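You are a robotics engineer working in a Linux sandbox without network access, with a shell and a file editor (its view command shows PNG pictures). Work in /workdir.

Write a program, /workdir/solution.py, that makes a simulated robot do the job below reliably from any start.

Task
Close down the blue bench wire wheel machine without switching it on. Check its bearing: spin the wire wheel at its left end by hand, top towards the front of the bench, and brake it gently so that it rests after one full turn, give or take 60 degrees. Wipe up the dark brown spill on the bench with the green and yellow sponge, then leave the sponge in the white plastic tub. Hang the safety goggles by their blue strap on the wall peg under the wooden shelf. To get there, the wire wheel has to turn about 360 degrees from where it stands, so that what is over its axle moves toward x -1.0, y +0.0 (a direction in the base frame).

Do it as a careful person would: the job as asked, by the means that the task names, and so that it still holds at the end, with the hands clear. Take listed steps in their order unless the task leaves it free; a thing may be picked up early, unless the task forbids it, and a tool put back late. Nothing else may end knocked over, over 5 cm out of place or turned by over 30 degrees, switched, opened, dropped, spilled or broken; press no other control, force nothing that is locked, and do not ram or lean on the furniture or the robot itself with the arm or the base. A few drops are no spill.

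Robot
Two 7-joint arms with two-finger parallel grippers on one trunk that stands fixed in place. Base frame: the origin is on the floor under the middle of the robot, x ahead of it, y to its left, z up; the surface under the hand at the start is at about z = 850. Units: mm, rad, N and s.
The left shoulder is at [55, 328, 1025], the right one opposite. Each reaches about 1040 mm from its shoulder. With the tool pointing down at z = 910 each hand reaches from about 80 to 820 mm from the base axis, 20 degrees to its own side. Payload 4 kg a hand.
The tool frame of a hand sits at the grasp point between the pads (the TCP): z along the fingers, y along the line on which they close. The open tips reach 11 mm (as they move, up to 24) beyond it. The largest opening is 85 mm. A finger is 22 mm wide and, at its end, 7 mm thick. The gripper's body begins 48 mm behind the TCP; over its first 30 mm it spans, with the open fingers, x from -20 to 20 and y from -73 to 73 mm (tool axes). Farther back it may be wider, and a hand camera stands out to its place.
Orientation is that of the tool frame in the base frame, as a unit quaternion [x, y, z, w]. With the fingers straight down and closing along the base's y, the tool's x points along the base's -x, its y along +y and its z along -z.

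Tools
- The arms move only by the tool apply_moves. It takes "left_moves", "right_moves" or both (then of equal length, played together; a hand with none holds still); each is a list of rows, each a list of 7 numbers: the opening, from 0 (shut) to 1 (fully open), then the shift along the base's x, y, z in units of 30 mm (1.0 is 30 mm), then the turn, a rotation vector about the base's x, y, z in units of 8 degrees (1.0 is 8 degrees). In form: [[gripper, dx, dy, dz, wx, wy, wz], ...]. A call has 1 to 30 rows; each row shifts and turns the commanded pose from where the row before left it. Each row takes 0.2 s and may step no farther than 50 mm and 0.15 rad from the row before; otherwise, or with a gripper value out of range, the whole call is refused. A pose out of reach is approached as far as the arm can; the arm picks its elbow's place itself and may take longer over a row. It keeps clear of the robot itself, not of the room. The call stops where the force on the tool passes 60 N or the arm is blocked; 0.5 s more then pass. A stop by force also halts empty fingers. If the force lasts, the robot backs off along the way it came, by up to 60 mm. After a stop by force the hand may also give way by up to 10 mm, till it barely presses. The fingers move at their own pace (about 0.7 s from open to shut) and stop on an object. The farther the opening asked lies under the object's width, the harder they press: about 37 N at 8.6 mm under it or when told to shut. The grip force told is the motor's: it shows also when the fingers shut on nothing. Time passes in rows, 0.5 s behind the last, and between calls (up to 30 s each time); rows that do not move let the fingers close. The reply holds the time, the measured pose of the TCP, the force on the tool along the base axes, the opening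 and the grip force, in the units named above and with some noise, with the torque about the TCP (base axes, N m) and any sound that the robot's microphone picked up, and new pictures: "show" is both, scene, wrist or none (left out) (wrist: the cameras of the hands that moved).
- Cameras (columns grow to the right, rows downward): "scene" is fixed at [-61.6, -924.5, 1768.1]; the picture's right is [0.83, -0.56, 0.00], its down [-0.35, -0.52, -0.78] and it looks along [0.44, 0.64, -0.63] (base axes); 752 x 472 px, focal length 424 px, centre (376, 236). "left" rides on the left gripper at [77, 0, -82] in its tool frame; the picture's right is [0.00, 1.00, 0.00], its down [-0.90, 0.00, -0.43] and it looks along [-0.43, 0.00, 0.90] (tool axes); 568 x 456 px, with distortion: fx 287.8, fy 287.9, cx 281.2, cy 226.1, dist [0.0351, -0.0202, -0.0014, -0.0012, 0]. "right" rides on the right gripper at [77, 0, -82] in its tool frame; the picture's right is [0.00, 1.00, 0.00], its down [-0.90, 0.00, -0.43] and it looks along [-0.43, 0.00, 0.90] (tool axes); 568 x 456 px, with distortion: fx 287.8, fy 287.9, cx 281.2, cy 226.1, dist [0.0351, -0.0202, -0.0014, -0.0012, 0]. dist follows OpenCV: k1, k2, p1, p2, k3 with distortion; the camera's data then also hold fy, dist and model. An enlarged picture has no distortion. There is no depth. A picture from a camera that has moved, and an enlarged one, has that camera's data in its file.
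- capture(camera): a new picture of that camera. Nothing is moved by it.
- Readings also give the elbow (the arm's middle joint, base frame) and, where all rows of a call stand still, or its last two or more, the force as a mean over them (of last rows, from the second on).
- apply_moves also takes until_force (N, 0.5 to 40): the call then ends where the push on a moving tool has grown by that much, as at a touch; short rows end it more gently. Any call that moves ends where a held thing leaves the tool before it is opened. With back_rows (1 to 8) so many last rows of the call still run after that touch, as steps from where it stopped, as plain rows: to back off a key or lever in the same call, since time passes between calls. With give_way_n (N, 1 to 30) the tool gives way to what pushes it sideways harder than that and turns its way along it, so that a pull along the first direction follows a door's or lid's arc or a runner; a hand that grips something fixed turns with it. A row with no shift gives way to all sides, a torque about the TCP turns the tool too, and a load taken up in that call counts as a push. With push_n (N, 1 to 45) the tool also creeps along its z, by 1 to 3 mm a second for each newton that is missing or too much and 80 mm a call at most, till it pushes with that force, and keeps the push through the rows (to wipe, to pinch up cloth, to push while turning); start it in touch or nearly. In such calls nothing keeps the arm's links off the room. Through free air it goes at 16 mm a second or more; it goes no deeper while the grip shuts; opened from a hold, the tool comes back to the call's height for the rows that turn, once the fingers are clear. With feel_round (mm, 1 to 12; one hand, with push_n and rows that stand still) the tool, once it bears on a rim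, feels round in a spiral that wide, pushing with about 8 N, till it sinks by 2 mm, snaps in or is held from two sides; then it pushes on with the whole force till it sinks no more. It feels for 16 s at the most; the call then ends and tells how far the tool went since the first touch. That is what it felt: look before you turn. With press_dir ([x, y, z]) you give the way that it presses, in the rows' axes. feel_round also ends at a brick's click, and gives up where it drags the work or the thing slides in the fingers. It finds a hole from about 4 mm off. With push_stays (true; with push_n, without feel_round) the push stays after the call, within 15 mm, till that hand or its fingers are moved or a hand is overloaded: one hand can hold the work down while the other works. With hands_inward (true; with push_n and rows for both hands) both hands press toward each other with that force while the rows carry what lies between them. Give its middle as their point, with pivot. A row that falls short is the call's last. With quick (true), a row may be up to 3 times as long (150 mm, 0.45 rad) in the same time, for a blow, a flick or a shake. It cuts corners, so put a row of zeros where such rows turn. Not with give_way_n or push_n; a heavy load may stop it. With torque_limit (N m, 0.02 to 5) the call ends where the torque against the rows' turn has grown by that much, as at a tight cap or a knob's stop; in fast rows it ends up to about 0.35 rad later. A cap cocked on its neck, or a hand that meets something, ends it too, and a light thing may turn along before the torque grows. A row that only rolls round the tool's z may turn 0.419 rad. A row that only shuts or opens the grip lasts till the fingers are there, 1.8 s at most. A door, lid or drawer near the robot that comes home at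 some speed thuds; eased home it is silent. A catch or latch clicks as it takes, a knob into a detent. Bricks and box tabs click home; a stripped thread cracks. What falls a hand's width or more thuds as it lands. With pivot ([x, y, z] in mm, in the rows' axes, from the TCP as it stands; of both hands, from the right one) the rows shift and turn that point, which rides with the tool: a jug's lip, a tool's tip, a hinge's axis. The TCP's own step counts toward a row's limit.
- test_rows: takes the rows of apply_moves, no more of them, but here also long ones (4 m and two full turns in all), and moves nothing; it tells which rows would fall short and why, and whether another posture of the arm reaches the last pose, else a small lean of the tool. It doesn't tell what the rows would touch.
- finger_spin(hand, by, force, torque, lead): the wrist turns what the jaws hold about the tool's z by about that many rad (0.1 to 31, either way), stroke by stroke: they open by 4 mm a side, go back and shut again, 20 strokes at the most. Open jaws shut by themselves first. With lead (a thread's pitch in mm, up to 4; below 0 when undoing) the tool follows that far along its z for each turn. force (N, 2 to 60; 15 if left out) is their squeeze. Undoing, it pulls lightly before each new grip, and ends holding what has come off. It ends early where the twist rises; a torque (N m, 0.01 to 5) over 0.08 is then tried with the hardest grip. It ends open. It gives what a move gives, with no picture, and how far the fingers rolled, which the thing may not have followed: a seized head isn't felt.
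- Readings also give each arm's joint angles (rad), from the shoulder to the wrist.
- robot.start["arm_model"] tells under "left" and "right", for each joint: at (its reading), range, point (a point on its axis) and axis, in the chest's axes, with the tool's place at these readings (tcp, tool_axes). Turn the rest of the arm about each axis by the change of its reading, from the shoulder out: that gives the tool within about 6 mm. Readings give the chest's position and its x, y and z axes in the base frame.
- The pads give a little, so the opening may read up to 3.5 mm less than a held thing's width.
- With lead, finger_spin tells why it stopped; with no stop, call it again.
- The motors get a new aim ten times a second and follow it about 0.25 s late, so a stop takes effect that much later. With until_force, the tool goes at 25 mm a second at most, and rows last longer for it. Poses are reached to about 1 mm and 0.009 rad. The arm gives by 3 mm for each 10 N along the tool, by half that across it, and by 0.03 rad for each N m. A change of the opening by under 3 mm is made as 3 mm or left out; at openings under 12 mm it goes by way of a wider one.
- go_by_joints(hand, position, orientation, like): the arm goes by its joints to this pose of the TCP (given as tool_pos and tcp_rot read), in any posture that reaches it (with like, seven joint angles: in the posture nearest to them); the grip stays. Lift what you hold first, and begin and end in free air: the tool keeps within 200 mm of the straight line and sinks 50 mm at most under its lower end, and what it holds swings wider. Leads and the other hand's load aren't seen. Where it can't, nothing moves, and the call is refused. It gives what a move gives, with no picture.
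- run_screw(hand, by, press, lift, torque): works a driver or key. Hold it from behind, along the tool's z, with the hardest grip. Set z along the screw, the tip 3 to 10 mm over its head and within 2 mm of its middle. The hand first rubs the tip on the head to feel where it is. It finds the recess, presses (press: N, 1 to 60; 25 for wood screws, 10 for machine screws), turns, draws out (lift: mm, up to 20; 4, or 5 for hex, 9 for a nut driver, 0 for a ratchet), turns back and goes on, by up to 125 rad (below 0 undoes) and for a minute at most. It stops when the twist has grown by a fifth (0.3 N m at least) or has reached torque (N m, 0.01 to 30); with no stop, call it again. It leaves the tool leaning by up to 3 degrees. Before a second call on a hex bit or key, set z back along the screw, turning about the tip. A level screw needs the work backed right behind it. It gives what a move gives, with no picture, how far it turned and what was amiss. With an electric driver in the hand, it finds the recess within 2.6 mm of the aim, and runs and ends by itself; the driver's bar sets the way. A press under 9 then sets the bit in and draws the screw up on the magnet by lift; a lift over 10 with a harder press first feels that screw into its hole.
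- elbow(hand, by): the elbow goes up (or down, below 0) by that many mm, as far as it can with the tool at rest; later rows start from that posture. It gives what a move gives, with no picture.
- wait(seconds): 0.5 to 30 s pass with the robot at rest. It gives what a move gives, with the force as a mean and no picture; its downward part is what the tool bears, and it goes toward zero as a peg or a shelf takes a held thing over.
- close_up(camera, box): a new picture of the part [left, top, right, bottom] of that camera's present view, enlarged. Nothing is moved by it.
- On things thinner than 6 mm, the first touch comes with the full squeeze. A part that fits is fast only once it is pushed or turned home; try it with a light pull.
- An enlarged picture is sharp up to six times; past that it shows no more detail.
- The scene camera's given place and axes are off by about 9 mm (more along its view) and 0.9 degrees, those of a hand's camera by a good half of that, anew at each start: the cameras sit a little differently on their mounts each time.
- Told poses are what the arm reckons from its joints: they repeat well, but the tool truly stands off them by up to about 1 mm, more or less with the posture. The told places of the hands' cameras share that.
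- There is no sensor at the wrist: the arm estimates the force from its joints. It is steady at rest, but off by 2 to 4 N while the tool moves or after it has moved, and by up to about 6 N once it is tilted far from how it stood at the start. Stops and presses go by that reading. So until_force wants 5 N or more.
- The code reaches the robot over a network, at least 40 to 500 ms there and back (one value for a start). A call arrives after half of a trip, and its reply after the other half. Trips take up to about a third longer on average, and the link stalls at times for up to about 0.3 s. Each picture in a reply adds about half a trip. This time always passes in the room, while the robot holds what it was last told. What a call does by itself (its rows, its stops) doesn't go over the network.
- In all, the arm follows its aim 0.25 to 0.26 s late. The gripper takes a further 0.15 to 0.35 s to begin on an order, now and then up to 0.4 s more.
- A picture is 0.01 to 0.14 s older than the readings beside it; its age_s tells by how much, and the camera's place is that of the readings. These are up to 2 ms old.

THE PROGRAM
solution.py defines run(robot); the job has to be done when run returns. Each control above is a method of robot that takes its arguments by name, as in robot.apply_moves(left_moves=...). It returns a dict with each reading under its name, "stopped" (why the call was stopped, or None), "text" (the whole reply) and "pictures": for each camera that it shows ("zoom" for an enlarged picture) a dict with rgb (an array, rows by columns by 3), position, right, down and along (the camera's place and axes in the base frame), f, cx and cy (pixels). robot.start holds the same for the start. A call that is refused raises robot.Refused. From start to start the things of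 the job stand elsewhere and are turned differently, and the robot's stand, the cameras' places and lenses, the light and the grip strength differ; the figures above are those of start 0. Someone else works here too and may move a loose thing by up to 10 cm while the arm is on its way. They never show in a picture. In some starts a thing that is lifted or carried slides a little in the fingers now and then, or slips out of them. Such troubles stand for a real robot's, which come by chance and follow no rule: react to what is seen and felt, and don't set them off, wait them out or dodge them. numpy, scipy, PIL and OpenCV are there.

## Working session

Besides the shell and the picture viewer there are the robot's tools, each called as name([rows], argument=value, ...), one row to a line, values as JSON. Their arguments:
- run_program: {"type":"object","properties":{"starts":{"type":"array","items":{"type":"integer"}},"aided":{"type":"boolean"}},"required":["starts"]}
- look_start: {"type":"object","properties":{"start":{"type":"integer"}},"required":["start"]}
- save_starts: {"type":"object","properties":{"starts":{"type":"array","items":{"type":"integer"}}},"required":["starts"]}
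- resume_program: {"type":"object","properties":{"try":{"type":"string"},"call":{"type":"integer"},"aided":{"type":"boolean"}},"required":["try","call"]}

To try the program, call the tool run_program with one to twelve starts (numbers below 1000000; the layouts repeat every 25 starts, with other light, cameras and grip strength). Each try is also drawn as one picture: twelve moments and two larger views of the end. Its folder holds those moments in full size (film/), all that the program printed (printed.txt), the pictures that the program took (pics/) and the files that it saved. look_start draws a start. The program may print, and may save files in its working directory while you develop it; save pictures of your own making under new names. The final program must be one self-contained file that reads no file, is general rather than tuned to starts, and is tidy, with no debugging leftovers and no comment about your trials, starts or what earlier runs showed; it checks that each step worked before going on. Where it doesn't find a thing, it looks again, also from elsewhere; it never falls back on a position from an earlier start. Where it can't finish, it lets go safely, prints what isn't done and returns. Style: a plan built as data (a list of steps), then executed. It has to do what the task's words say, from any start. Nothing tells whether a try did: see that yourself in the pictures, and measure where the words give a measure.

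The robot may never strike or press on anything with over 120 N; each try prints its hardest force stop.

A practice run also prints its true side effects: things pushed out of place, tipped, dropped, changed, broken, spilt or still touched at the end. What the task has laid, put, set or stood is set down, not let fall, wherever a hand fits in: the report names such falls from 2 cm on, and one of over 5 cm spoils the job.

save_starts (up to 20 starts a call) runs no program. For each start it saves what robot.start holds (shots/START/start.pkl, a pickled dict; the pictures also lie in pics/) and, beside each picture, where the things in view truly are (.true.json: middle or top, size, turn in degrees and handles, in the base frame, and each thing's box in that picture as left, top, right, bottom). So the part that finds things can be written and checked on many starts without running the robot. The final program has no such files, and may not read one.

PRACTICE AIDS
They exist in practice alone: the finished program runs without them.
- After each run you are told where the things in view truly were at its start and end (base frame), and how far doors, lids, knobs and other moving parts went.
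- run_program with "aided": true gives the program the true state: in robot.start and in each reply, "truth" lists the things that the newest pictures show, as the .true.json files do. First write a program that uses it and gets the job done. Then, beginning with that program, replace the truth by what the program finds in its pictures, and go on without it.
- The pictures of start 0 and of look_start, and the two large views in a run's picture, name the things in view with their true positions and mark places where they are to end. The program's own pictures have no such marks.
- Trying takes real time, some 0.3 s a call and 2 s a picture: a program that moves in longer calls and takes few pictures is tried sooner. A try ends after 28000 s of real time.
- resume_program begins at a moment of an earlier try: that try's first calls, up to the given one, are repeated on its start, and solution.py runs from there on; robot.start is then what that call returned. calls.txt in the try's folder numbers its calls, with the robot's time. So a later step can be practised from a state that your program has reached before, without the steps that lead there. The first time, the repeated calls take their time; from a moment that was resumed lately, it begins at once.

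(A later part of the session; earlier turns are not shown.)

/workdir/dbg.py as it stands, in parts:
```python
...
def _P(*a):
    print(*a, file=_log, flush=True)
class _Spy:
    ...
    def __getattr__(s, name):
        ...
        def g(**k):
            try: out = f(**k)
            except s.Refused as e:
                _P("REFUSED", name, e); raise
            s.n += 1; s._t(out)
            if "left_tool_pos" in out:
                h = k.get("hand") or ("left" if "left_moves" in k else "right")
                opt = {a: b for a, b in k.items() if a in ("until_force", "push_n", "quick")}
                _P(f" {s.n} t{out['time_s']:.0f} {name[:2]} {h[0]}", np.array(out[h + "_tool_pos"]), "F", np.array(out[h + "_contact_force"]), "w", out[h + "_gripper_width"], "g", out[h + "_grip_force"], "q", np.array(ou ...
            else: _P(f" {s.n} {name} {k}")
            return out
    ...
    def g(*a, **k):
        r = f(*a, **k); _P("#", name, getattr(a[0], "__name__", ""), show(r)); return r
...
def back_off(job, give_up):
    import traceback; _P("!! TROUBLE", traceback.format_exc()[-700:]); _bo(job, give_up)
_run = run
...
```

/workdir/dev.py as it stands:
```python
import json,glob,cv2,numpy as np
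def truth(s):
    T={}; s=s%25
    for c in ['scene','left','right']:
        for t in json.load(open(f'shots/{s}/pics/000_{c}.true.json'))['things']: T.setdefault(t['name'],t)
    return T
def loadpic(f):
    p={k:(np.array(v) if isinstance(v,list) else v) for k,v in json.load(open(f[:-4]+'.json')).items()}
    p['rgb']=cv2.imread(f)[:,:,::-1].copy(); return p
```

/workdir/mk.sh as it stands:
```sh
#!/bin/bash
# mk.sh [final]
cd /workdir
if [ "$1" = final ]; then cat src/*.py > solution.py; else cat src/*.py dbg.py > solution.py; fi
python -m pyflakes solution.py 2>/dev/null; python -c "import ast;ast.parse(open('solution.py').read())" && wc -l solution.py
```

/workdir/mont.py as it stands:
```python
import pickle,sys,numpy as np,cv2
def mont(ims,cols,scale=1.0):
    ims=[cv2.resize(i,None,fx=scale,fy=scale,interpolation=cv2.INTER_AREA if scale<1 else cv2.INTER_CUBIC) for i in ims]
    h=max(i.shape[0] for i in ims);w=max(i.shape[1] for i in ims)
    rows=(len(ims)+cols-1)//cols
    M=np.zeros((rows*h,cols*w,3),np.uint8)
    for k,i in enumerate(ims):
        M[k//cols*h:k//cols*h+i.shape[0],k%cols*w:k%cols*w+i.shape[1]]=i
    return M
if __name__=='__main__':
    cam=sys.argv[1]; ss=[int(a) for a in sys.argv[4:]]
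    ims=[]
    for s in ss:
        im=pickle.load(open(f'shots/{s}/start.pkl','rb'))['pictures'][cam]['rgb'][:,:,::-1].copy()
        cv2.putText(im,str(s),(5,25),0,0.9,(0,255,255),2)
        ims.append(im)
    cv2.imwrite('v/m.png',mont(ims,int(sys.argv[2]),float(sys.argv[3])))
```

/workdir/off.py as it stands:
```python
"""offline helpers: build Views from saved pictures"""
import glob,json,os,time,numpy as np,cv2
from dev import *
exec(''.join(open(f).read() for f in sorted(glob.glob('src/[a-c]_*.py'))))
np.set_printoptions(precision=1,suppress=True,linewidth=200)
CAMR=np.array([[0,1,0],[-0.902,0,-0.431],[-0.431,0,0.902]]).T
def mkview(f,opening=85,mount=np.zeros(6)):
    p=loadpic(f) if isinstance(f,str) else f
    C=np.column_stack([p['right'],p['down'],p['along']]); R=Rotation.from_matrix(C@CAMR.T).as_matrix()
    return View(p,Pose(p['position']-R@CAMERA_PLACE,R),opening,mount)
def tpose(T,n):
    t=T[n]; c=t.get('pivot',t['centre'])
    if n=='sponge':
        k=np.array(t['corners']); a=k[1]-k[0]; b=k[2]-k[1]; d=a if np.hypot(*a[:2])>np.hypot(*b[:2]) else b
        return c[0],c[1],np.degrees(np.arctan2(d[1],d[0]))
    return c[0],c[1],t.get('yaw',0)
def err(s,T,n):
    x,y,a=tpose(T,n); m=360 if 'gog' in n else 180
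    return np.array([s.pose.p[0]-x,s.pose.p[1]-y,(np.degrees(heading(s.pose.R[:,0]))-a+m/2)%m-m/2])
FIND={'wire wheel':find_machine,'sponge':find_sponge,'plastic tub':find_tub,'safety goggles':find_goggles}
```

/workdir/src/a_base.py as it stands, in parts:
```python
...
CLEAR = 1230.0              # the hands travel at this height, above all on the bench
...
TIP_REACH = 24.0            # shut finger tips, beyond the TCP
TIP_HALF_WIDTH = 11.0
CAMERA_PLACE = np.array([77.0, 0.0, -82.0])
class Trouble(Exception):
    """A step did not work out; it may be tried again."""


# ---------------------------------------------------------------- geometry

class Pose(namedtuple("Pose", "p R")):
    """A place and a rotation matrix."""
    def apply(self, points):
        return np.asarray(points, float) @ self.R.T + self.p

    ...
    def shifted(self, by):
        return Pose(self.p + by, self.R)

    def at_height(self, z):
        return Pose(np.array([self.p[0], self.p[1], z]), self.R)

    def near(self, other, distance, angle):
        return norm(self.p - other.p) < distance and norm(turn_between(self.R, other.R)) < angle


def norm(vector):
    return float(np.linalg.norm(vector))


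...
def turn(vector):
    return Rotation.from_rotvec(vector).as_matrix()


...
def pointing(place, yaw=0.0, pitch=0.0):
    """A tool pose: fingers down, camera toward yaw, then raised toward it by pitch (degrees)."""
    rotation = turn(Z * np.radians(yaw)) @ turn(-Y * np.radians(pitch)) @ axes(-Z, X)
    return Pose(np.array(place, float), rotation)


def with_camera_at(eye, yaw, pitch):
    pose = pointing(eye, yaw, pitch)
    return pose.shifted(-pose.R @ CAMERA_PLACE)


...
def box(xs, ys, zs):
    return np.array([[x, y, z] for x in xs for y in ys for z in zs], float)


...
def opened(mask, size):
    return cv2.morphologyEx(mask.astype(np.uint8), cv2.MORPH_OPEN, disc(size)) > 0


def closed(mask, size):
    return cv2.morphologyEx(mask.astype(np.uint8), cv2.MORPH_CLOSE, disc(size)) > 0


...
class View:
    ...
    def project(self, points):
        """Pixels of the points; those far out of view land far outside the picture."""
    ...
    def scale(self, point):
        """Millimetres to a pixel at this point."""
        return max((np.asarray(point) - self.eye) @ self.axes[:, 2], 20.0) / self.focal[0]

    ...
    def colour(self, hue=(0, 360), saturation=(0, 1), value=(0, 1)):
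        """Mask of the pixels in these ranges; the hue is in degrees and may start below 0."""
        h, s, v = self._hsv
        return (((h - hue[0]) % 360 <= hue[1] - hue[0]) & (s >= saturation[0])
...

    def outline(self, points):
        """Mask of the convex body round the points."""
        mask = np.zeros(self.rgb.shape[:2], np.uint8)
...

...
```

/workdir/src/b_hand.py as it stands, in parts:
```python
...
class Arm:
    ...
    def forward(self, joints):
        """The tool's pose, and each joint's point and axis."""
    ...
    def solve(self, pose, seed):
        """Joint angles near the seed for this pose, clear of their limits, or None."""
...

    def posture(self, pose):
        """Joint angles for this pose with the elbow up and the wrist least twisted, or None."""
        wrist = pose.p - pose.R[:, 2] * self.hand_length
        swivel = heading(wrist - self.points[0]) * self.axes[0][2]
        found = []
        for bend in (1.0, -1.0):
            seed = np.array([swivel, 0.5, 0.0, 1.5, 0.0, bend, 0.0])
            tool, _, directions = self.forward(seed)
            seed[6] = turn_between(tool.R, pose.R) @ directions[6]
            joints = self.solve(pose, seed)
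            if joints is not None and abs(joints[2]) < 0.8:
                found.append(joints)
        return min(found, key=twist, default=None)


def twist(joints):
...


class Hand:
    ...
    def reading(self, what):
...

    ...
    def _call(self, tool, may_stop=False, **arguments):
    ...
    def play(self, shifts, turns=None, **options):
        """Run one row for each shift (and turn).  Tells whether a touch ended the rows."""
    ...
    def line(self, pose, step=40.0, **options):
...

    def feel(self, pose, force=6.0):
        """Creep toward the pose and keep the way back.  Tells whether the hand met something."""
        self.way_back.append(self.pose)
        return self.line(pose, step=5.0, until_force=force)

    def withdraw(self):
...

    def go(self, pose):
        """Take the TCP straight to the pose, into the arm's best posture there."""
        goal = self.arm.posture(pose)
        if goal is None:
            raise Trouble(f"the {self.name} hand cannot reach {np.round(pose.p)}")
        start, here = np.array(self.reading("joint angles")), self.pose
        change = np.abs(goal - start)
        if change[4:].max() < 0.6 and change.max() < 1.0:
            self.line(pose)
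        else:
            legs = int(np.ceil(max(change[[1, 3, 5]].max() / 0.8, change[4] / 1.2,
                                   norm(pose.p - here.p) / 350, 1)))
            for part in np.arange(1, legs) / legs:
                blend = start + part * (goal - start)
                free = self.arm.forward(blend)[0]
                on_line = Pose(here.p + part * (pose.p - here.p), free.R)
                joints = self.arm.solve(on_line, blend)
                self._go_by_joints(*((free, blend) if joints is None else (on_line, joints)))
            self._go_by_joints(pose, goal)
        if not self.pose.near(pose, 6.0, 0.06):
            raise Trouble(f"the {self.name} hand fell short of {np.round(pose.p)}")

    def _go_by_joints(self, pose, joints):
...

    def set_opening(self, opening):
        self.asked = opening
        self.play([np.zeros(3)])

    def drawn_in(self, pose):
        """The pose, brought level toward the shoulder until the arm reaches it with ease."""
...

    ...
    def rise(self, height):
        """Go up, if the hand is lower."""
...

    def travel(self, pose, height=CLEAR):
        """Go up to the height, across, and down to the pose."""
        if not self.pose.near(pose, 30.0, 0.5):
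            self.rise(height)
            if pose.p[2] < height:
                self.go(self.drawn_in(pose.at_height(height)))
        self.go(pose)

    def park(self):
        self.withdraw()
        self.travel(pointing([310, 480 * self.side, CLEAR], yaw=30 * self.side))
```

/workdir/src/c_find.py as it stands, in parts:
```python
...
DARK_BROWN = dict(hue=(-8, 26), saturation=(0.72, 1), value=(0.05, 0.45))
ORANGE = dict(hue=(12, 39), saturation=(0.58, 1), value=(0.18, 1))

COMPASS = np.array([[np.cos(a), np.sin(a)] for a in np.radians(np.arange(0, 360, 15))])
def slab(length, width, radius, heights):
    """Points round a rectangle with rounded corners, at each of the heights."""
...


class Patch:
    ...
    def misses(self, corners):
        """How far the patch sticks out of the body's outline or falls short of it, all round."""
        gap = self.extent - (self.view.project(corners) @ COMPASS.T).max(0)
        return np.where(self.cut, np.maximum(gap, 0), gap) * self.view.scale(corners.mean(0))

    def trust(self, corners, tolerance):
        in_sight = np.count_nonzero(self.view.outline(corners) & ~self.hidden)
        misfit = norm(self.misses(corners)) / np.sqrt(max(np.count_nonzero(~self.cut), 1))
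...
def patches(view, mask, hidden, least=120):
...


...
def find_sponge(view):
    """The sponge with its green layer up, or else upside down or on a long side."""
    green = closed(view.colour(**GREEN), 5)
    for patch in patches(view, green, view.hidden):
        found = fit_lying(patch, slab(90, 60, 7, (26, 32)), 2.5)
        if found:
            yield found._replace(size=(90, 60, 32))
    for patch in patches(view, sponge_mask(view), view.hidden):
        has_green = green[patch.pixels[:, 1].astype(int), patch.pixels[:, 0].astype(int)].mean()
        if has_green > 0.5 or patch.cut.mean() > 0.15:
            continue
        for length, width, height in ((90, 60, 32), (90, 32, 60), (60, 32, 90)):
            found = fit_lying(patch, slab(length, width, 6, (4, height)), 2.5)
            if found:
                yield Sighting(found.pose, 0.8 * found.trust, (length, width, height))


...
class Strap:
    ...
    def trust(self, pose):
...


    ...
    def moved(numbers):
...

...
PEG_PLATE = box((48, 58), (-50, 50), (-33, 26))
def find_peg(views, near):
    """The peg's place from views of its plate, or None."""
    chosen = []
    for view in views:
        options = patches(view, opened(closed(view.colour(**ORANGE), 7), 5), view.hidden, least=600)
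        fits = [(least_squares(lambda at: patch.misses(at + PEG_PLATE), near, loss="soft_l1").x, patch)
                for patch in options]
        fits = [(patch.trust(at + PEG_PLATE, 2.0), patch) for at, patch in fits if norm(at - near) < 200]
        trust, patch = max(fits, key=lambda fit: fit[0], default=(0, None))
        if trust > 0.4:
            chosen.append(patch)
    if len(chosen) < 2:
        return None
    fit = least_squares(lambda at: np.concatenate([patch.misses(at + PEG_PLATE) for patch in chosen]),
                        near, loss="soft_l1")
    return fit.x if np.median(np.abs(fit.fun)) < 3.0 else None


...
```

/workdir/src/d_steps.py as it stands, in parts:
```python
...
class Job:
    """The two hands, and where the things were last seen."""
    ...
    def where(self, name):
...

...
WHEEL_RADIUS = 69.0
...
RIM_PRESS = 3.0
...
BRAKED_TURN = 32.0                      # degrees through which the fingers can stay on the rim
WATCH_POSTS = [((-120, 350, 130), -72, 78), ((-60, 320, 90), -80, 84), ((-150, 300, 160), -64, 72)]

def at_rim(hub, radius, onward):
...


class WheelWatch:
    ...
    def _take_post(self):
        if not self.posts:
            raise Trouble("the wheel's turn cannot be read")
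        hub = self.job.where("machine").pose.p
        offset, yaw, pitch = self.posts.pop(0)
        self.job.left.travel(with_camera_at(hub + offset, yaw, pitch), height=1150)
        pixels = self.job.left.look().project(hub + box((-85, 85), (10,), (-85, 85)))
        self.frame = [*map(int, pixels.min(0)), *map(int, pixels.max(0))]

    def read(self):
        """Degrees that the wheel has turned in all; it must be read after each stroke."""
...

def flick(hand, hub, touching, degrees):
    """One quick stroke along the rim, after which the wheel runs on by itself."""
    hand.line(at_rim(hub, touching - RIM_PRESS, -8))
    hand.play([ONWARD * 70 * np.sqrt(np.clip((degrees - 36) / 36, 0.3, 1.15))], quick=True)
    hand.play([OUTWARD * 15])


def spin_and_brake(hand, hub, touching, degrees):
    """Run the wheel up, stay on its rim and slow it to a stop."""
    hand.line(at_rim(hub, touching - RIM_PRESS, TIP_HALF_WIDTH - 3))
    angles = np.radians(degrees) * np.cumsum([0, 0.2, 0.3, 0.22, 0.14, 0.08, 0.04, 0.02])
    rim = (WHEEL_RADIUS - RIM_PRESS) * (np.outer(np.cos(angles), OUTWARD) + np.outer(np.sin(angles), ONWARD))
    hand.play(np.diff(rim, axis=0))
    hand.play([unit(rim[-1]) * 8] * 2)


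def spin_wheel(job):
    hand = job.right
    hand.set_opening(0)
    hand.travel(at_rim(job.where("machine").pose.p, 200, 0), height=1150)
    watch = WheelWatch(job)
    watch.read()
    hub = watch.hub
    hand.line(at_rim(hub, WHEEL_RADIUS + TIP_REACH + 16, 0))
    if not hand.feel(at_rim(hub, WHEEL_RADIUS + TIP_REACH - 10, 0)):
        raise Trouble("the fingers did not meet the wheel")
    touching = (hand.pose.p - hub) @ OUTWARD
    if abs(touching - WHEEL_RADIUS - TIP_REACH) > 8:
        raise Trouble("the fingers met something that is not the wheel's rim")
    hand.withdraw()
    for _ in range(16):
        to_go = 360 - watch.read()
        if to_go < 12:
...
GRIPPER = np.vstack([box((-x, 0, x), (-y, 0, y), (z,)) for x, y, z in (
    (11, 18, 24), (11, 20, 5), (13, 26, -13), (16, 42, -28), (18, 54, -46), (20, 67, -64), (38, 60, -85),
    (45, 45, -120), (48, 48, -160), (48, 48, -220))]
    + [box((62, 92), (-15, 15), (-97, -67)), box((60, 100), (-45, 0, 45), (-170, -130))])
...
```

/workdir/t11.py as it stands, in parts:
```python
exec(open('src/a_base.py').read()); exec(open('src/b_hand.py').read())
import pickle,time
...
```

```bash
cd /workdir && python - <<'E'
s=open('src/c_find.py').read()
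s=s.replace('''        gap = self.extent - (self.view.project(corners) @ COMPASS.T).max(0)
        return np.where(self.cut, np.maximum(gap, 0), gap) * self.view.scale(corners.mean(0))
''','''        gap = self.extent - (self.view.project(corners) @ COMPASS.T).max(0)
        gap *= self.view.scale(corners.mean(0))
        gap -= np.clip(0.7 * gap @ ~self.cut / max(np.count_nonzero(~self.cut), 1), -2.5, 2.5)
        return np.where(self.cut, np.maximum(gap, 0), gap)
''')
s=s.replace("slab(90, 60, 7, (26, 32)), 2.5)","slab(91, 61, 6, (27, 34)), 3.5)")
open('src/c_find.py','w').write(s)

s=open('src/b_hand.py').read()
s=s.replace('''    def posture(self, pose):''','''    def carried_to(self, place, joints):
        """The joint angles, changed at shoulder and elbow alone so that the TCP nears the place."""
        joints, used = np.array(joints, float), [0, 1, 3]
        for _ in range(8):
            tool, points, directions = self.forward(joints)
            jacobian = np.cross(directions, tool.p - points)[used] / 300
            joints[used] += np.linalg.solve(jacobian @ jacobian.T + 0.3 * np.eye(3),
                                            jacobian @ (place - tool.p) / 300)
            joints = np.clip(joints, self.low + 0.15, self.high - 0.15)
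        return joints

    def posture(self, pose):''')
s=s.replace('''                blend = start + part * (goal - start)
                free = self.arm.forward(blend)[0]
                on_line = Pose(here.p + part * (pose.p - here.p), free.R)
                joints = self.arm.solve(on_line, blend)
                self._go_by_joints(*((free, blend) if joints is None else (on_line, joints)))
''','''                joints = self.arm.carried_to(here.p + part * (pose.p - here.p), start + part * (goal - start))
                self._go_by_joints(self.arm.forward(joints)[0], joints)
''')
s=s.replace('''        self.withdraw()
        self.travel(pointing([310, 480 * self.side, CLEAR], yaw=30 * self.side))
''','''        self.withdraw()
        home = pointing([310, 480 * self.side, CLEAR], yaw=30 * self.side)
        if not self.pose.near(home, 10.0, 0.1):
            self.travel(home)
''')
s=s.replace('''    def set_opening(self, opening):
        self.asked = opening
        self.play([np.zeros(3)])
''','''    def set_opening(self, opening):
        if opening != self.asked:
            self.asked = opening
            self.play([np.zeros(3)])
''')
open('src/b_hand.py','w').write(s)

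s=open('src/a_base.py').read()
s=s.replace('''def with_camera_at(eye, yaw, pitch):
    pose = pointing(eye, yaw, pitch)
    return pose.shifted(-pose.R @ CAMERA_PLACE)
''','''def with_camera_at(eye, yaw, pitch, roll=0.0):
    rotation = pointing(eye, yaw, pitch).R @ turn(Z * np.radians(roll))
    return Pose(eye - rotation @ CAMERA_PLACE, rotation)
''')
open('src/a_base.py','w').write(s)

s=open('src/d_steps.py').read()
s=s.replace("WATCH_POSTS = [((-120, 350, 130), -72, 78), ((-60, 320, 90), -80, 84), ((-150, 300, 160), -64, 72)]",
"""# The watching camera's place from the hub, nearly on the wheel's axis, with its yaw, pitch and roll.
WATCH_POSTS = [((-10, 320, 38), -74, 78, -90), ((-25, 370, 42), -72, 80, -90), ((0, 290, 40), -76, 76, -90)]""")
s=s.replace('''        offset, yaw, pitch = self.posts.pop(0)
        self.job.left.travel(with_camera_at(hub + offset, yaw, pitch), height=1150)
''','''        offset, *bearing = self.posts.pop(0)
        self.job.left.travel(with_camera_at(hub + offset, *bearing), height=1150)
''')
open('src/d_steps.py','w').write(s)
E
cat > off2.py <<'E'
from off import *
import pickle
exec(open('src/d_steps.py').read())
class Fake:
    class Refused(Exception): pass
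    def __init__(s,n=0): s.start=pickle.load(open(f'shots/{n}/start.pkl','rb'))
E
python - <<'E'
from off2 import *
job=Job(Fake()); L=job.left
for s in [0,2,3,11,12,21,23,13]:
    H=np.array(truth(s)['wire wheel']['pivot']); o=f'{s} '
    for off,*b in WATCH_POSTS:
        p=with_camera_at(H+off,*b); q=L.arm.posture(p); g=p.apply(np.vstack([GRIPPER,box((-20,20),(-75,75),(-50,-20))]))
        o+=f" {q} zmin {g[:,2].min():.0f} ymin {g[:,1].min()-H[1]:.0f}"
    print(o)
R=p.R@CAMR; print((H-(H+off))@R)
E
```

```text
0  [ 0.3  0.8 -0.   1.6  1.2 -1.  -2.3] zmin 932 ymin 192 [ 0.2  0.8 -0.   1.7  1.2 -1.1 -2.2] zmin 937 ymin 241 [ 0.4  0.9 -0.   1.5  1.3 -1.  -2.4] zmin 932 ymin 165
2  [-0.2  1.  -0.   1.2 -1.4  1.4  0.6] zmin 932 ymin 192 [-0.3  1.  -0.   1.2 -1.4  1.5  0.7] zmin 937 ymin 241 [-0.2  1.  -0.   1.1 -1.4  1.4  0.6] zmin 932 ymin 165
3  [-0.1  0.8 -0.   1.7 -1.6  1.3  0.9] zmin 932 ymin 192 [-0.2  0.8 -0.   1.7 -1.6  1.3  1. ] zmin 937 ymin 241 [-0.   0.8 -0.   1.6 -1.6  1.2  0.8] zmin 932 ymin 165
11  [ 0.5  0.8 -0.   1.7  1.1 -1.  -2.1] zmin 932 ymin 192 [ 0.4  0.8 -0.   1.8  1.  -1.1 -2. ] zmin 937 ymin 241 [ 0.5  0.8 -0.   1.6  1.2 -0.9 -2.3] zmin 932 ymin 165
12  [-0.1  1.1 -0.   1.  -1.5  1.3  0.5] zmin 932 ymin 192 [-0.2  1.1 -0.   1.1 -1.5  1.4  0.5] zmin 937 ymin 241 [-0.1  1.1 -0.   0.9 -1.4  1.3  0.4] zmin 932 ymin 165
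21  [ 0.   1.1 -0.   1.  -1.5  1.2  0.5] zmin 932 ymin 192 [-0.   1.  -0.   1.1 -1.6  1.3  0.6] zmin 937 ymin 241 [ 0.1  1.1 -0.   0.9 -1.5  1.2  0.4] zmin 932 ymin 165
23  [-0.2  0.8 -0.   1.8 -1.5  1.3  1. ] zmin 932 ymin 192 [-0.3  0.7 -0.   1.9 -1.5  1.4  1. ] zmin 937 ymin 241 [-0.1  0.7 -0.   1.8 -1.5  1.3  0.9] zmin 932 ymin 165
13  [-0.1  0.7 -0.   1.9 -1.6  1.3  1. ] zmin 932 ymin 192 [-0.2  0.7 -0.   1.9 -1.6  1.4  1.1] zmin 937 ymin 241 [-0.   0.7 -0.   1.8 -1.6  1.2  1. ] zmin 932 ymin 165
[ 29.3 -58.6 285.2]
```

```bash
cd /workdir && sed -i 's/WATCH_POSTS = .*/WATCH_POSTS = [((-10, 320, 43), -74, 78, -90), ((-25, 370, 45), -72, 80, -90), ((0, 290, 45), -76, 76, -90)]/' src/d_steps.py && ./mk.sh && cat > lg.sh <<'E'
#!/bin/bash
# lg.sh RUNDIR 'step regex' [n]
awk "/== STEP $2/{f=1} f" runs/$1/log.txt | head -${3:-60} | sed -e 's/stopped in row \([0-9]*\) ([a-z]* hand): /STOP\1 /' -e 's/np.float64//' -e 's/  */ /g' | cut -c1-${4:-170}
E
chmod +x lg.sh
```

```text
1406 solution.py
```

run_program(starts=[0], aided=true)

```text
start 0: the program ran to its end; ended at 520 s after 236 calls; force stops 3, the hardest at 60 N; side effects: none; picture: runs/011_start0/film.png
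truly, at the start (base frame, mm): wire wheel middle [700.0, -348.0, 980.0], turned to 0.0 degrees (shut 0.0, open 360.0); sponge middle [279.0, -116.0, 866.0]; plastic tub middle [355.0, 245.0, 873.0], turned -82.0 degrees; safety goggles middle [334.0, -629.0, 887.0], turned 11.0 degrees; wall peg top [860.0, -300.0, 1304.0], turned -90.0 degrees; steel bar middle [490.0, -220.0, 856.0], turned -90.0 degrees; sanding block middle [530.0, 471.0, 865.0], turned -10.0 degrees; steel bar middle [540.0, -220.0, 856.0], turned -87.0 degrees; hammer middle [530.0, 251.0, 866.0], turned -86.0 degrees; wire wheel switch middle [617.0, -438.0, 885.0], turned to -0.0 degrees (shut 0.0, open 35.0); cross screwdriver middle [630.0, 311.0, 865.0], turned -82.0 degrees; flat screwdriver middle [690.0, 311.0, 865.0], turned -93.0 degrees; tape measure middle [530.0, -29.0, 883.0], turned -70.0 degrees; washer middle [672.0, -181.0, 865.0], turned 128.0 degrees; nut middle [665.0, -151.0, 868.0], turned -121.0 degrees; nut middle [700.0, -195.0, 868.0], turned 139.0 degrees
truly, at the end (base frame, mm): wire wheel middle [700.0, -348.0, 980.0], turned to 104.4 degrees (shut 0.0, open 360.0); sponge middle [356.0, 243.0, 870.0]; plastic tub middle [355.0, 245.0, 873.0], turned -82.0 degrees; safety goggles middle [334.0, -629.0, 887.0], turned 11.0 degrees; wall peg top [860.0, -300.0, 1304.0], turned -90.0 degrees; sanding block middle [530.0, 471.0, 865.0], turned -10.0 degrees
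truly, parts that move: wire wheel turns from 0 (shut) to 360 (open) degrees: 0 at the start, -3.8 to 104.5 on the way, 104.4 at the end; wire wheel switch turns from 0 (shut) to 35 (open) degrees: -0 at the start, -0 to -0 on the way, -0 at the end
Could not yet spin the wire wheel through one turn and brake it: the right hand was stopped: stopped in row 1 (right hand): the force on the tool passed its limit at 60 N (the readings are from after the stop); the commanded pose is now the measured one.
Could not yet spin the wire wheel through one turn and brake it: the right hand was stopped: stopped in row 1 (right hand): the force on the tool passed its limit at 60 N (the readings are from after the stop); the commanded pose is now the measured one.
Could not yet spin the wire wheel through one turn and brake it: the right hand was stopped: stopped in row 1 (right hand): the force on the tool passed its limit at 60 N (the readings are from after the stop); the commanded pose is now the measured one.
Could not yet hang the goggles on the peg: go_by_joints was refused: it found no way there; nothing moved.
Could not yet hang the goggles on the peg: go_by_joints was refused: it found no way there; nothing moved.
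Could not yet hang the goggles on the peg: go_by_joints was refused: it found no way there; nothing moved.
Could not yet hang the goggles on the peg: go_by_joints was refused: it found no way there; nothing moved.
Could not yet hang the goggles on the peg: go_by_joints was refused: it found no way there; nothing moved.
Not done: spin the wire wheel through one turn and brake it; hang the goggles on the peg.
```

```bash
cd /workdir && ./lg.sh 011_start0 spin 30 200; echo; ./lg.sh 011_start0 hang 16 200; python - <<'E'
from off2 import *
job=Job(Fake()); R=job.right
near=np.array([861,-301,1304.])
for aside, back in ((-120, 300), (50, 300), (-40, 380), (-260, 340), (160, 340)):
    post = with_camera_at(near + [-back, aside, 45], -np.degrees(np.arctan2(aside, back + 50)), 90)
    print(post.p,R.arm.posture(post))
print(R.arm.low,R.arm.high)
E
```

```text
== STEP spin the wire wheel through one turn and brake it
 21 t62 ap r [ 310.1 -480.3 1230.2] F [-0.3 0.4 1.7] w 0.0 g 29.7 q [-0.5 -0. 0.1 1.3 0. 1.9 0. ] 
 22 t65 go r [ 431.1 -415. 1190. ] F [ 0.5 -0.5 0.9] w 0.0 g 30.0 q [-0.2 -0.2 0. 1.7 -0.1 1.2 0.1] 
 23 t68 go r [ 552.3 -351.3 1150.5] F [ 3.4 -1.6 0.8] w 0.0 g 29.7 q [-0.1 -0.1 -0. 1.9 -0.2 0.5 0.2] 
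 24 t69 ap r [ 552.3 -351. 1114. ] F [ 4.2 -0.9 1.1] w 0.0 g 29.6 q [-0.1 -0.1 -0. 2. -0.2 0.3 0.3] 
 25 t73 go l [ 474.5 174.6 1189.8] F [0.2 0.5 0.7] w 85.2 g 0.1 q [-0.2 0.1 -0. 1.6 -0.8 1.4 0.2] 
 26 t76 go l [ 638.6 -129.6 1149.8] F [-0.3 0.6 0.2] w 85.2 g 0.1 q [ 0.3 0.6 -0. 1.4 -1.7 0.9 0.5] 
 27 t79 go l [ 638.3 -130. 1102.3] F [ 0.2 1.4 -1.1] w 85.2 g 0.0 q [ 0.6 0.5 -0. 1.5 -0.7 0.3 -0.4] 
 28 t83 go l [ 639. -129.6 1053.8] F [-0.7 2.2 -0.2] w 85.2 g 0.1 q [ 0.6 0.6 -0. 1.8 0.3 -0.4 -1.4] 
 29 t87 go l [ 638.7 -129.3 1005.4] F [-0.8 0.7 -0.2] w 85.2 g 0.0 q [ 0.3 0.8 -0.1 1.6 1.2 -1. -2.2] 
 30 capture {'camera': 'left'}
 31 close_up {'camera': 'left', 'box': [219, 78, 388, 250]}
# wheel_middle [ 699.9 -341.1 981.4]
 32 t89 ap r [ 618.8 -350.9 1055.1] F [ 3.1 -0.5 0.4] w 0.0 g 29.2 q [-0.1 0.2 -0.1 2. -0.3 0.1 0.3] 
 33 t90 ap r [ 631.7 -350.6 1043.6] F [ 2.1 -1.5 1.4] w 0.0 g 26.9 q [-0.1 0.2 -0.1 2. -0.3 0.1 0.3] {'until_force': 6.0} STOP6 the force on the tool changed by as much as was asked; the commanded pos
 34 t91 ap r [ 618.4 -351.1 1054.1] F [ 2.8 -0.2 -0.5] w 0.0 g 28.6 q [-0.1 0.2 -0. 2. -0.3 0.1 0.3] 
 35 close_up {'camera': 'left', 'box': [219, 78, 388, 250]}
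# wheel_middle [ 699.3 -341.1 981.8]
# turn_of_pattern (359.0, (8.992564094680572))
 36 t93 ap r [ 635.8 -351.1 1048.1] F [ 2.2 -1.7 0.8] w 0.0 g 26.9 q [-0.1 0.2 -0.1 2. -0.3 0.1 0.3] STOP1 the force on the tool passed its limit at 60 N (the readings are from after the stop); the co
!! TROUBLE in line
 return self.play([shift / count] * count, [rotation / count] * count, **options)
 ~~~~~~~~~^^^^^^^^^^^^^^^^^^^^^^^^^^^^^^^^^^^^^^^^^^^^^^^^^^^^^^^^^^^^^^^^
 File "solution.py", line 403, in play
 reply = self._call("apply_moves", may_stop="until_force" in options, **options,
 **{f"{self.name}_moves": rows[first:first + 30]})
 File "solution.py", line 382, in _call
 raise Trouble(f"the {self.name} hand was stopped: {reply['stopped']}")
<run_path>.Trouble: the right hand was stopped: STOP1 the force on the tool passed its limit at 60 N (the readings are from after the stop); the commanded pose is now the measured one


== STEP hang the goggles on the peg
 137 t300 go r [ 392.1 -458.4 1241.4] F [ 2.4 -1.3 0.4] w 85.2 g 0.2 q [ 0.1 -0.4 0.2 1.7 0.3 1.2 -0.2] 
 138 t303 go r [ 474.6 -437.8 1251. ] F [ 5.1 -3.3 0.5] w 85.2 g 0.1 q [ 0. -0.4 0.1 2.1 0.6 0.4 -0.4] 
 139 t306 go r [ 556.4 -415.4 1261.4] F [ 8. -3.5 1. ] w 85.2 g 0.0 q [-0.2 -0.2 0.1 2.2 0.8 -0.3 -0.6] 
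 140 t309 go r [ 638.7 -394.8 1272.2] F [ 7.5 -3.5 0.3] w 85.2 g 0.0 q [-0.5 0.2 0. 2. 1.1 -1. -0.9] 
 141 capture {'camera': 'right'}
# find_peg None
 142 t313 go r [ 640.2 -328.4 1271.6] F [ 7.8 -4.6 0.4] w 85.2 g 0.0 q [-0.1 0.1 -0. 2.2 0.2 -0.9 -0.1] 
 143 t316 go r [ 641.6 -262.9 1272.6] F [ 9. -2.9 0.7] w 85.2 g 0.1 q [ 0.4 0.1 -0. 2.1 -0.8 -0.8 0.6] 
 144 capture {'camera': 'right'}
# find_peg None
 145 t319 go r [ 601.7 -298.5 1272.7] F [ 7.5 -4.7 0.2] w 85.2 g 0.1 q [ 0.2 -0. 0.1 2.3 -0.2 -0.7 0.2] 
 146 t322 go r [ 562.4 -334.2 1271.9] F [ 8.2 -4.4 -0.4] w 85.2 g 0.1 q [-0.1 -0.2 0.1 2.3 0.4 -0.6 -0.4] 
 147 capture {'camera': 'right'}
# find_peg None
 148 t325 go r [ 575.3 -425.1 1272.4] F [ 5.3 -5.6 -0.3] w 85.2 g 0.1 q [-0.4 0. 0.2 2.2 1. -1.1 -0.7] 
[ 638.6 -394.4 1272. ] [-0.5  0.2 -0.   2.   1.1 -1.  -0.9]
[ 642.2 -262.6 1272. ] [ 0.4  0.1  0.   2.1 -0.8 -0.8  0.6]
[ 562.6 -333.4 1272. ] [-0.1 -0.2  0.1  2.3  0.5 -0.6 -0.4]
[ 589.2 -515.5 1272. ] [-0.9  0.4 -0.   1.6  1.5 -1.5 -1.1]
[ 596.9 -172.1 1272. ] [ 0.8  0.2  0.   1.9 -1.4 -1.3  1. ]
[-3.1 -2.2 -3.1  0.  -3.1 -2.  -3.1] [3.1 2.2 3.1 2.5 3.1 2.  3.1]
```

```bash
cd /workdir && ./lg.sh 011_start0 hang 40 200 | tail -24 | grep -v "^ File\|~~\|\^\^"; python - <<'E'
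from off import *
from mont import mont
fs=[f for f in sorted(glob.glob('runs/011_start0/pics/*_right.png')) if abs(loadpic(f)['position'][2]-1349)<4][:3]
print(fs)
m=np.r_[-1.7,-1.9,6.4,np.radians([0,-0.1,-0.4])]
ims=[];ims2=[]
for f in fs:
    v=mkview(f,85,m); ims.append(v.rgb[:,:,::-1].copy()); o=v.rgb[:,:,::-1].copy(); o[v.colour(**ORANGE)]=(255,0,255)
    for p in v.project(np.array([860,-300,1304])+PEG_PLATE): cv2.circle(o,tuple(np.int32(p)),2,(0,255,0),-1)
    ims2.append(o)
cv2.imwrite('v/m.png',mont(ims+ims2,3))
E
```

```text
 149 t327 go r [ 588.7 -516.1 1271.6] F [ 5.4 -3.5 -0.5] w 85.2 g 0.0 q [-0.9 0.4 0. 1.6 1.5 -1.5 -1.1] 
 150 capture {'camera': 'right'}
# find_peg None
REFUSED go_by_joints it found no way there; nothing moved
!! TROUBLE go
 self._go_by_joints(self.arm.forward(joints)[0], joints)
 self._call("go_by_joints", hand=self.name, position=pose.p.tolist(), like=joints.tolist(),
 orientation=Rotation.from_matrix(pose.R).as_quat().tolist())
 raise Trouble(f"{tool} was refused: {refusal}") from None
<run_path>.Trouble: go_by_joints was refused: it found no way there; nothing moved

 151 t331 go r [ 533.1 -508.5 1263.6] F [ 5.2 -5.1 0.6] w 85.2 g 0.1 q [-0.8 -0.1 0. 2.2 1.2 -0.8 -0.9] 
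 152 t333 go r [ 477. -502. 1254.6] F [ 4.7 -2.9 1.2] w 85.2 g 0.0 q [-0.5 -0.4 -0. 2.3 0.9 -0.2 -0.7] 
 153 t336 go r [ 422. -494.3 1246.5] F [ 4.5 -2.5 1.6] w 85.2 g 0.2 q [-0.2 -0.5 0. 2.1 0.6 0.5 -0.4] 
 154 t339 go r [ 365.7 -486.6 1238.3] F [ 3.6 -1.9 -0.4] w 85.2 g 0.2 q [-0.2 -0.3 0. 1.7 0.3 1.2 -0.2] 
 155 t342 go r [ 310.3 -480.6 1230.4] F [0.7 0.9 2. ] w 85.2 g 0.1 q [-0.5 -0. 0.1 1.3 -0. 1.9 0. ] 
 156 t345 go r [ 392.2 -459.2 1240.5] F [ 3.3 -1.7 1.8] w 85.2 g 0.0 q [-0.1 -0.3 0.1 1.7 0.3 1.2 -0.2] 
 157 t348 go r [ 474.1 -438.2 1252. ] F [ 5. -1.8 1.6] w 85.2 g 0.1 q [-0.1 -0.4 0. 2. 0.5 0.5 -0.4] 
 158 t350 go r [ 556.4 -415.9 1261.4] F [ 7.1 -3.5 0.6] w 85.2 g 0.0 q [-0.2 -0.2 0. 2.2 0.8 -0.3 -0.6] 
['runs/011_start0/pics/173_right.png', 'runs/011_start0/pics/177_right.png', 'runs/011_start0/pics/180_right.png']
```

View /workdir/v/m.png

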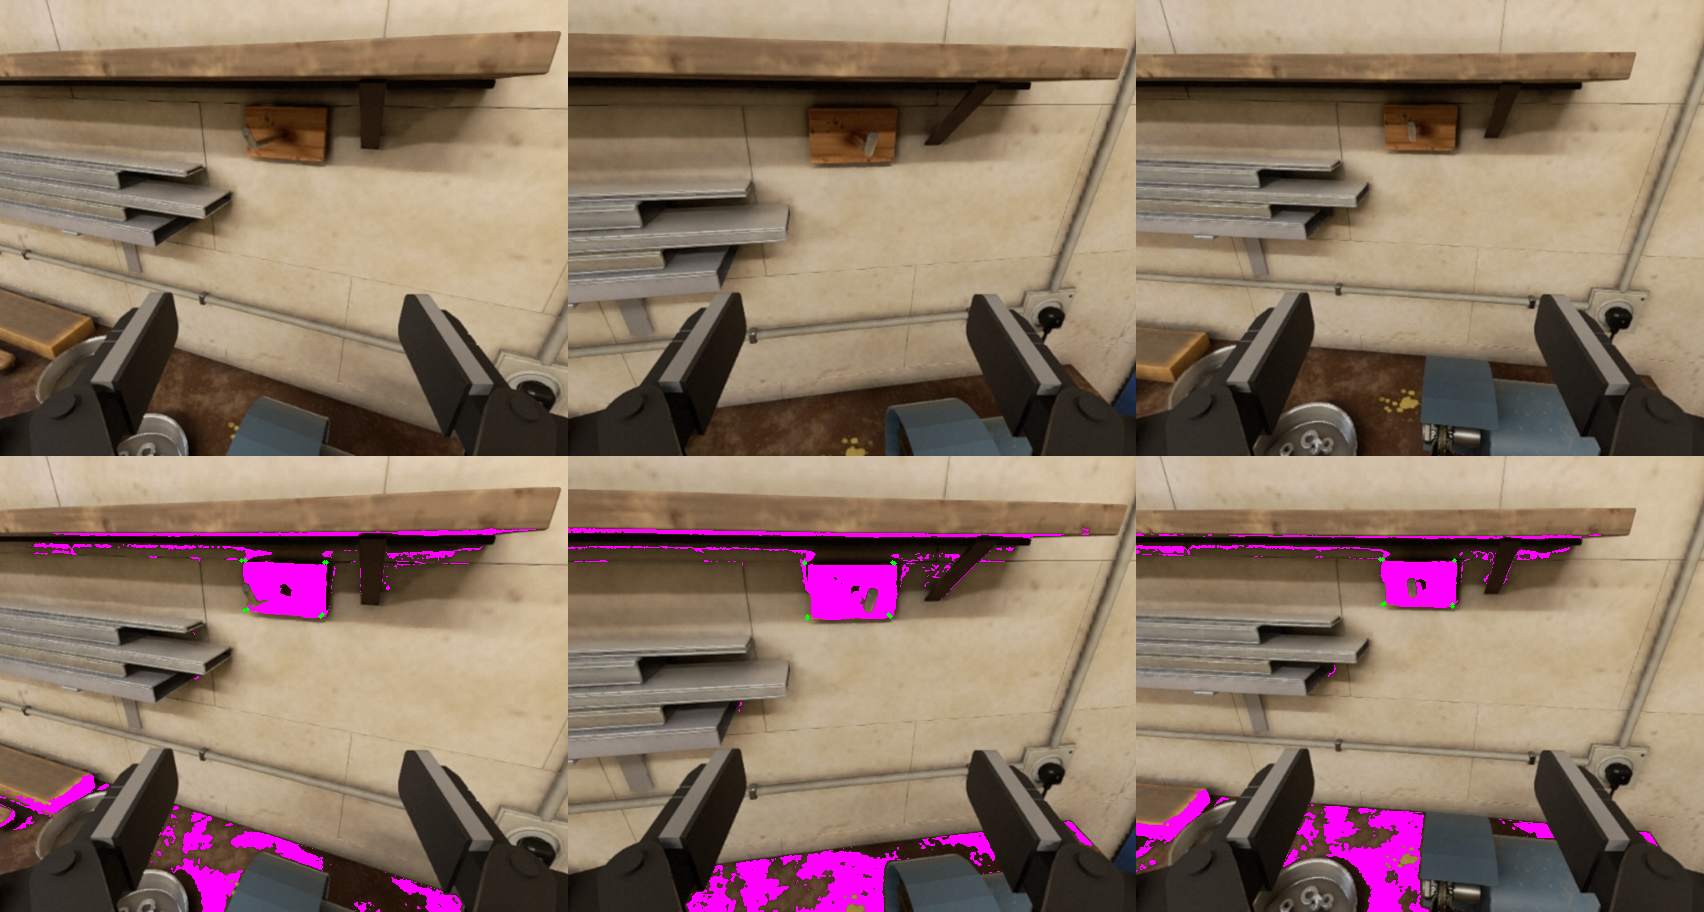

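```bash
cd /workdir && python - <<'E'
s=open('src/c_find.py').read()
s=s.replace("ORANGE = dict(hue=(12, 39), saturation=(0.58, 1), value=(0.18, 1))\n","")
s=s.replace('''        options = patches(view, opened(closed(view.colour(**ORANGE), 7), 5), view.hidden, least=600)
''','''        around = view.outline(near + 3 * PEG_PLATE - [100, 0, 0])
        options = [patch for hue in (29, 33, 37) for patch in patches(view, opened(closed(opened(
            view.colour((5, hue), (0.55, 1), (0.12, 1)) & around, 3), 9), 9), view.hidden, least=600)]
''')
s=s.replace("patch.trust(at + PEG_PLATE, 2.0)","patch.trust(at + PEG_PLATE, 2.5)")
open('src/c_find.py','w').write(s)

s=open('src/b_hand.py').read()
a=s.index("    def go(self"); b=s.index("    def set_opening")
s=s[:a]+'''    def posture(self, pose, like=None):
        """The arm's best posture at the pose; one that is nearly as good may be kept."""
        best = self.arm.posture(pose)
        if best is None:
            raise Trouble(f"the {self.name} hand cannot reach {np.round(pose.p)}")
        seed = np.array(self.reading("joint angles") if like is None else like)
        seed[2] = 0
        kept = self.arm.solve(pose, seed)
        return kept if kept is not None and twist(kept) < twist(best) + 2.0 else best

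    def go(self, pose, goal=None):
        """Take the TCP straight to the pose, into a good posture there."""
        goal = self.posture(pose) if goal is None else goal
        start, here = np.array(self.reading("joint angles")), self.pose
        change = np.abs(goal - start)
        if change[4:].max() < 0.6 and change.max() < 1.0:
            self.line(pose)
        else:
            legs = int(np.ceil(max(change[[1, 3, 5]].max() / 0.8, change[4] / 1.2,
                                   norm(pose.p - here.p) / 350, 1)))
            for part in np.arange(1, legs) / legs:
                joints = self.arm.carried_to(here.p + part * (pose.p - here.p), start + part * (goal - start))
                self._go_by_joints(self.arm.forward(joints)[0], joints)
            self._go_by_joints(pose, goal)
        if not self.pose.near(pose, 6.0, 0.06):
            raise Trouble(f"the {self.name} hand fell short of {np.round(pose.p)}")

    def _go_by_joints(self, pose, joints):
        try:
            self._call("go_by_joints", hand=self.name, position=pose.p.tolist(), like=joints.tolist(),
                       orientation=Rotation.from_matrix(pose.R).as_quat().tolist())
        except Refusal:
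            self.line(pose)

'''+s[b:]
s=s.replace('raise Trouble(f"{tool} was refused: {refusal}") from None','raise Refusal(f"{tool} was refused: {refusal}") from None')
s=s.replace('''        if not self.pose.near(pose, 30.0, 0.5):
            self.rise(height)
            if pose.p[2] < height:
                self.go(self.drawn_in(pose.at_height(height)))
        self.go(pose)
''','''        goal = self.posture(pose)
        if not self.pose.near(pose, 30.0, 0.5):
            self.rise(height)
            if pose.p[2] < height:
                above = self.drawn_in(pose.at_height(height))
                self.go(above, self.posture(above, like=goal))
        self.go(pose, goal)
''')
open('src/b_hand.py','w').write(s)

s=open('src/a_base.py').read()
s=s.replace('''    """A step did not work out; it may be tried again."""
''','''    """A step did not work out; it may be tried again."""


class Refusal(Trouble):
    """The robot refused a call, and nothing moved."""
''')
open('src/a_base.py','w').write(s)

s=open('src/d_steps.py').read()
s=s.replace('''def flick(hand, hub, touching, degrees):
    """One quick stroke along the rim, after which the wheel runs on by itself."""
    hand.line(at_rim(hub, touching - RIM_PRESS, -8))
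''','''def bear_on_rim(hand, hub, touching, onward):
    hand.line(at_rim(hub, touching + 4, onward), step=10.0)
    hand.line(at_rim(hub, touching - RIM_PRESS, onward), step=1.5)


def flick(hand, hub, touching, degrees):
    """One quick stroke along the rim, after which the wheel runs on by itself."""
    bear_on_rim(hand, hub, touching, -8)
''')
s=s.replace("    hand.line(at_rim(hub, touching - RIM_PRESS, TIP_HALF_WIDTH - 3))\n","    bear_on_rim(hand, hub, touching, TIP_HALF_WIDTH - 3)\n")
s=s.replace("hand.feel(at_rim(hub, WHEEL_RADIUS + TIP_REACH - 10, 0))","hand.feel(at_rim(hub, WHEEL_RADIUS + TIP_REACH - 10, 0), step=2.0)")
open('src/d_steps.py','w').write(s)
s=open('src/b_hand.py').read()
s=s.replace("def feel(self, pose, force=6.0):","def feel(self, pose, force=6.0, step=5.0):").replace("self.line(pose, step=5.0, until_force=force)","self.line(pose, step, until_force=force)")
open('src/b_hand.py','w').write(s)
s=open('dbg.py').read()
s=s.replace('_P("REFUSED", name, e)','_P("REFUSED", name, e, {a: np.round(b, 1) for a, b in k.items() if a in ("position", "like")})')
s=s.replace('traceback.format_exc()[-700:]','[(f.name, f.lineno) for f in traceback.extract_tb(__import__("sys").exc_info()[2])], traceback.format_exc().splitlines()[-1]')
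open('dbg.py','w').write(s)
E
python - <<'E'
from off import *
m=np.r_[-1.7,-1.9,6.4,np.radians([0,-0.1,-0.4])]
V=[mkview(f'runs/011_start0/pics/{n}_right.png',85,m) for n in (173,177,180)]
near=np.array([861,-301,1304.])
print(find_peg(V[:2],near),find_peg(V[1:],near),find_peg(V,near+[20,-30,15]))
E
./mk.sh
```

```text
[ 864.9 -303.9 1305.9] [ 865.7 -303.6 1303.9] [ 864.6 -303.5 1305.1]
1429 solution.py
```

run_program(starts=[0], aided=true)

```text
start 0: the program ran to its end; ended at 329 s after 168 calls; force stops 0; side effects: none; picture: runs/012_start0/film.png
truly, at the start (base frame, mm): wire wheel middle [700.0, -348.0, 980.0], turned to 0.0 degrees (shut 0.0, open 360.0); sponge middle [279.0, -116.0, 866.0]; plastic tub middle [355.0, 245.0, 873.0], turned -82.0 degrees; safety goggles middle [334.0, -629.0, 887.0], turned 11.0 degrees; wall peg top [860.0, -300.0, 1304.0], turned -90.0 degrees; steel bar middle [490.0, -220.0, 856.0], turned -90.0 degrees; sanding block middle [530.0, 471.0, 865.0], turned -10.0 degrees; steel bar middle [540.0, -220.0, 856.0], turned -87.0 degrees; hammer middle [530.0, 251.0, 866.0], turned -86.0 degrees; wire wheel switch middle [617.0, -438.0, 885.0], turned to -0.0 degrees (shut 0.0, open 35.0); cross screwdriver middle [630.0, 311.0, 865.0], turned -82.0 degrees; flat screwdriver middle [690.0, 311.0, 865.0], turned -93.0 degrees; tape measure middle [530.0, -29.0, 883.0], turned -70.0 degrees; washer middle [672.0, -181.0, 865.0], turned 128.0 degrees; nut middle [665.0, -151.0, 868.0], turned -121.0 degrees; nut middle [700.0, -195.0, 868.0], turned 139.0 degrees
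truly, at the end (base frame, mm): wire wheel middle [700.0, -348.0, 980.0], turned to 348.6 degrees (shut 0.0, open 360.0); sponge middle [356.0, 245.0, 870.0]; plastic tub middle [355.0, 245.0, 873.0], turned -82.0 degrees; safety goggles middle [850.0, -303.0, 1225.0], turned -65.0 degrees; wall peg top [860.0, -300.0, 1304.0], turned -90.0 degrees; sanding block middle [530.0, 471.0, 865.0], turned -10.0 degrees
truly, parts that move: wire wheel turns from 0 (shut) to 360 (open) degrees: 0 at the start, -2.3 to 349.2 on the way, 348.6 at the end; wire wheel switch turns from 0 (shut) to 35 (open) degrees: -0 at the start, -0 to -0 on the way, -0 at the end
All is done.
```

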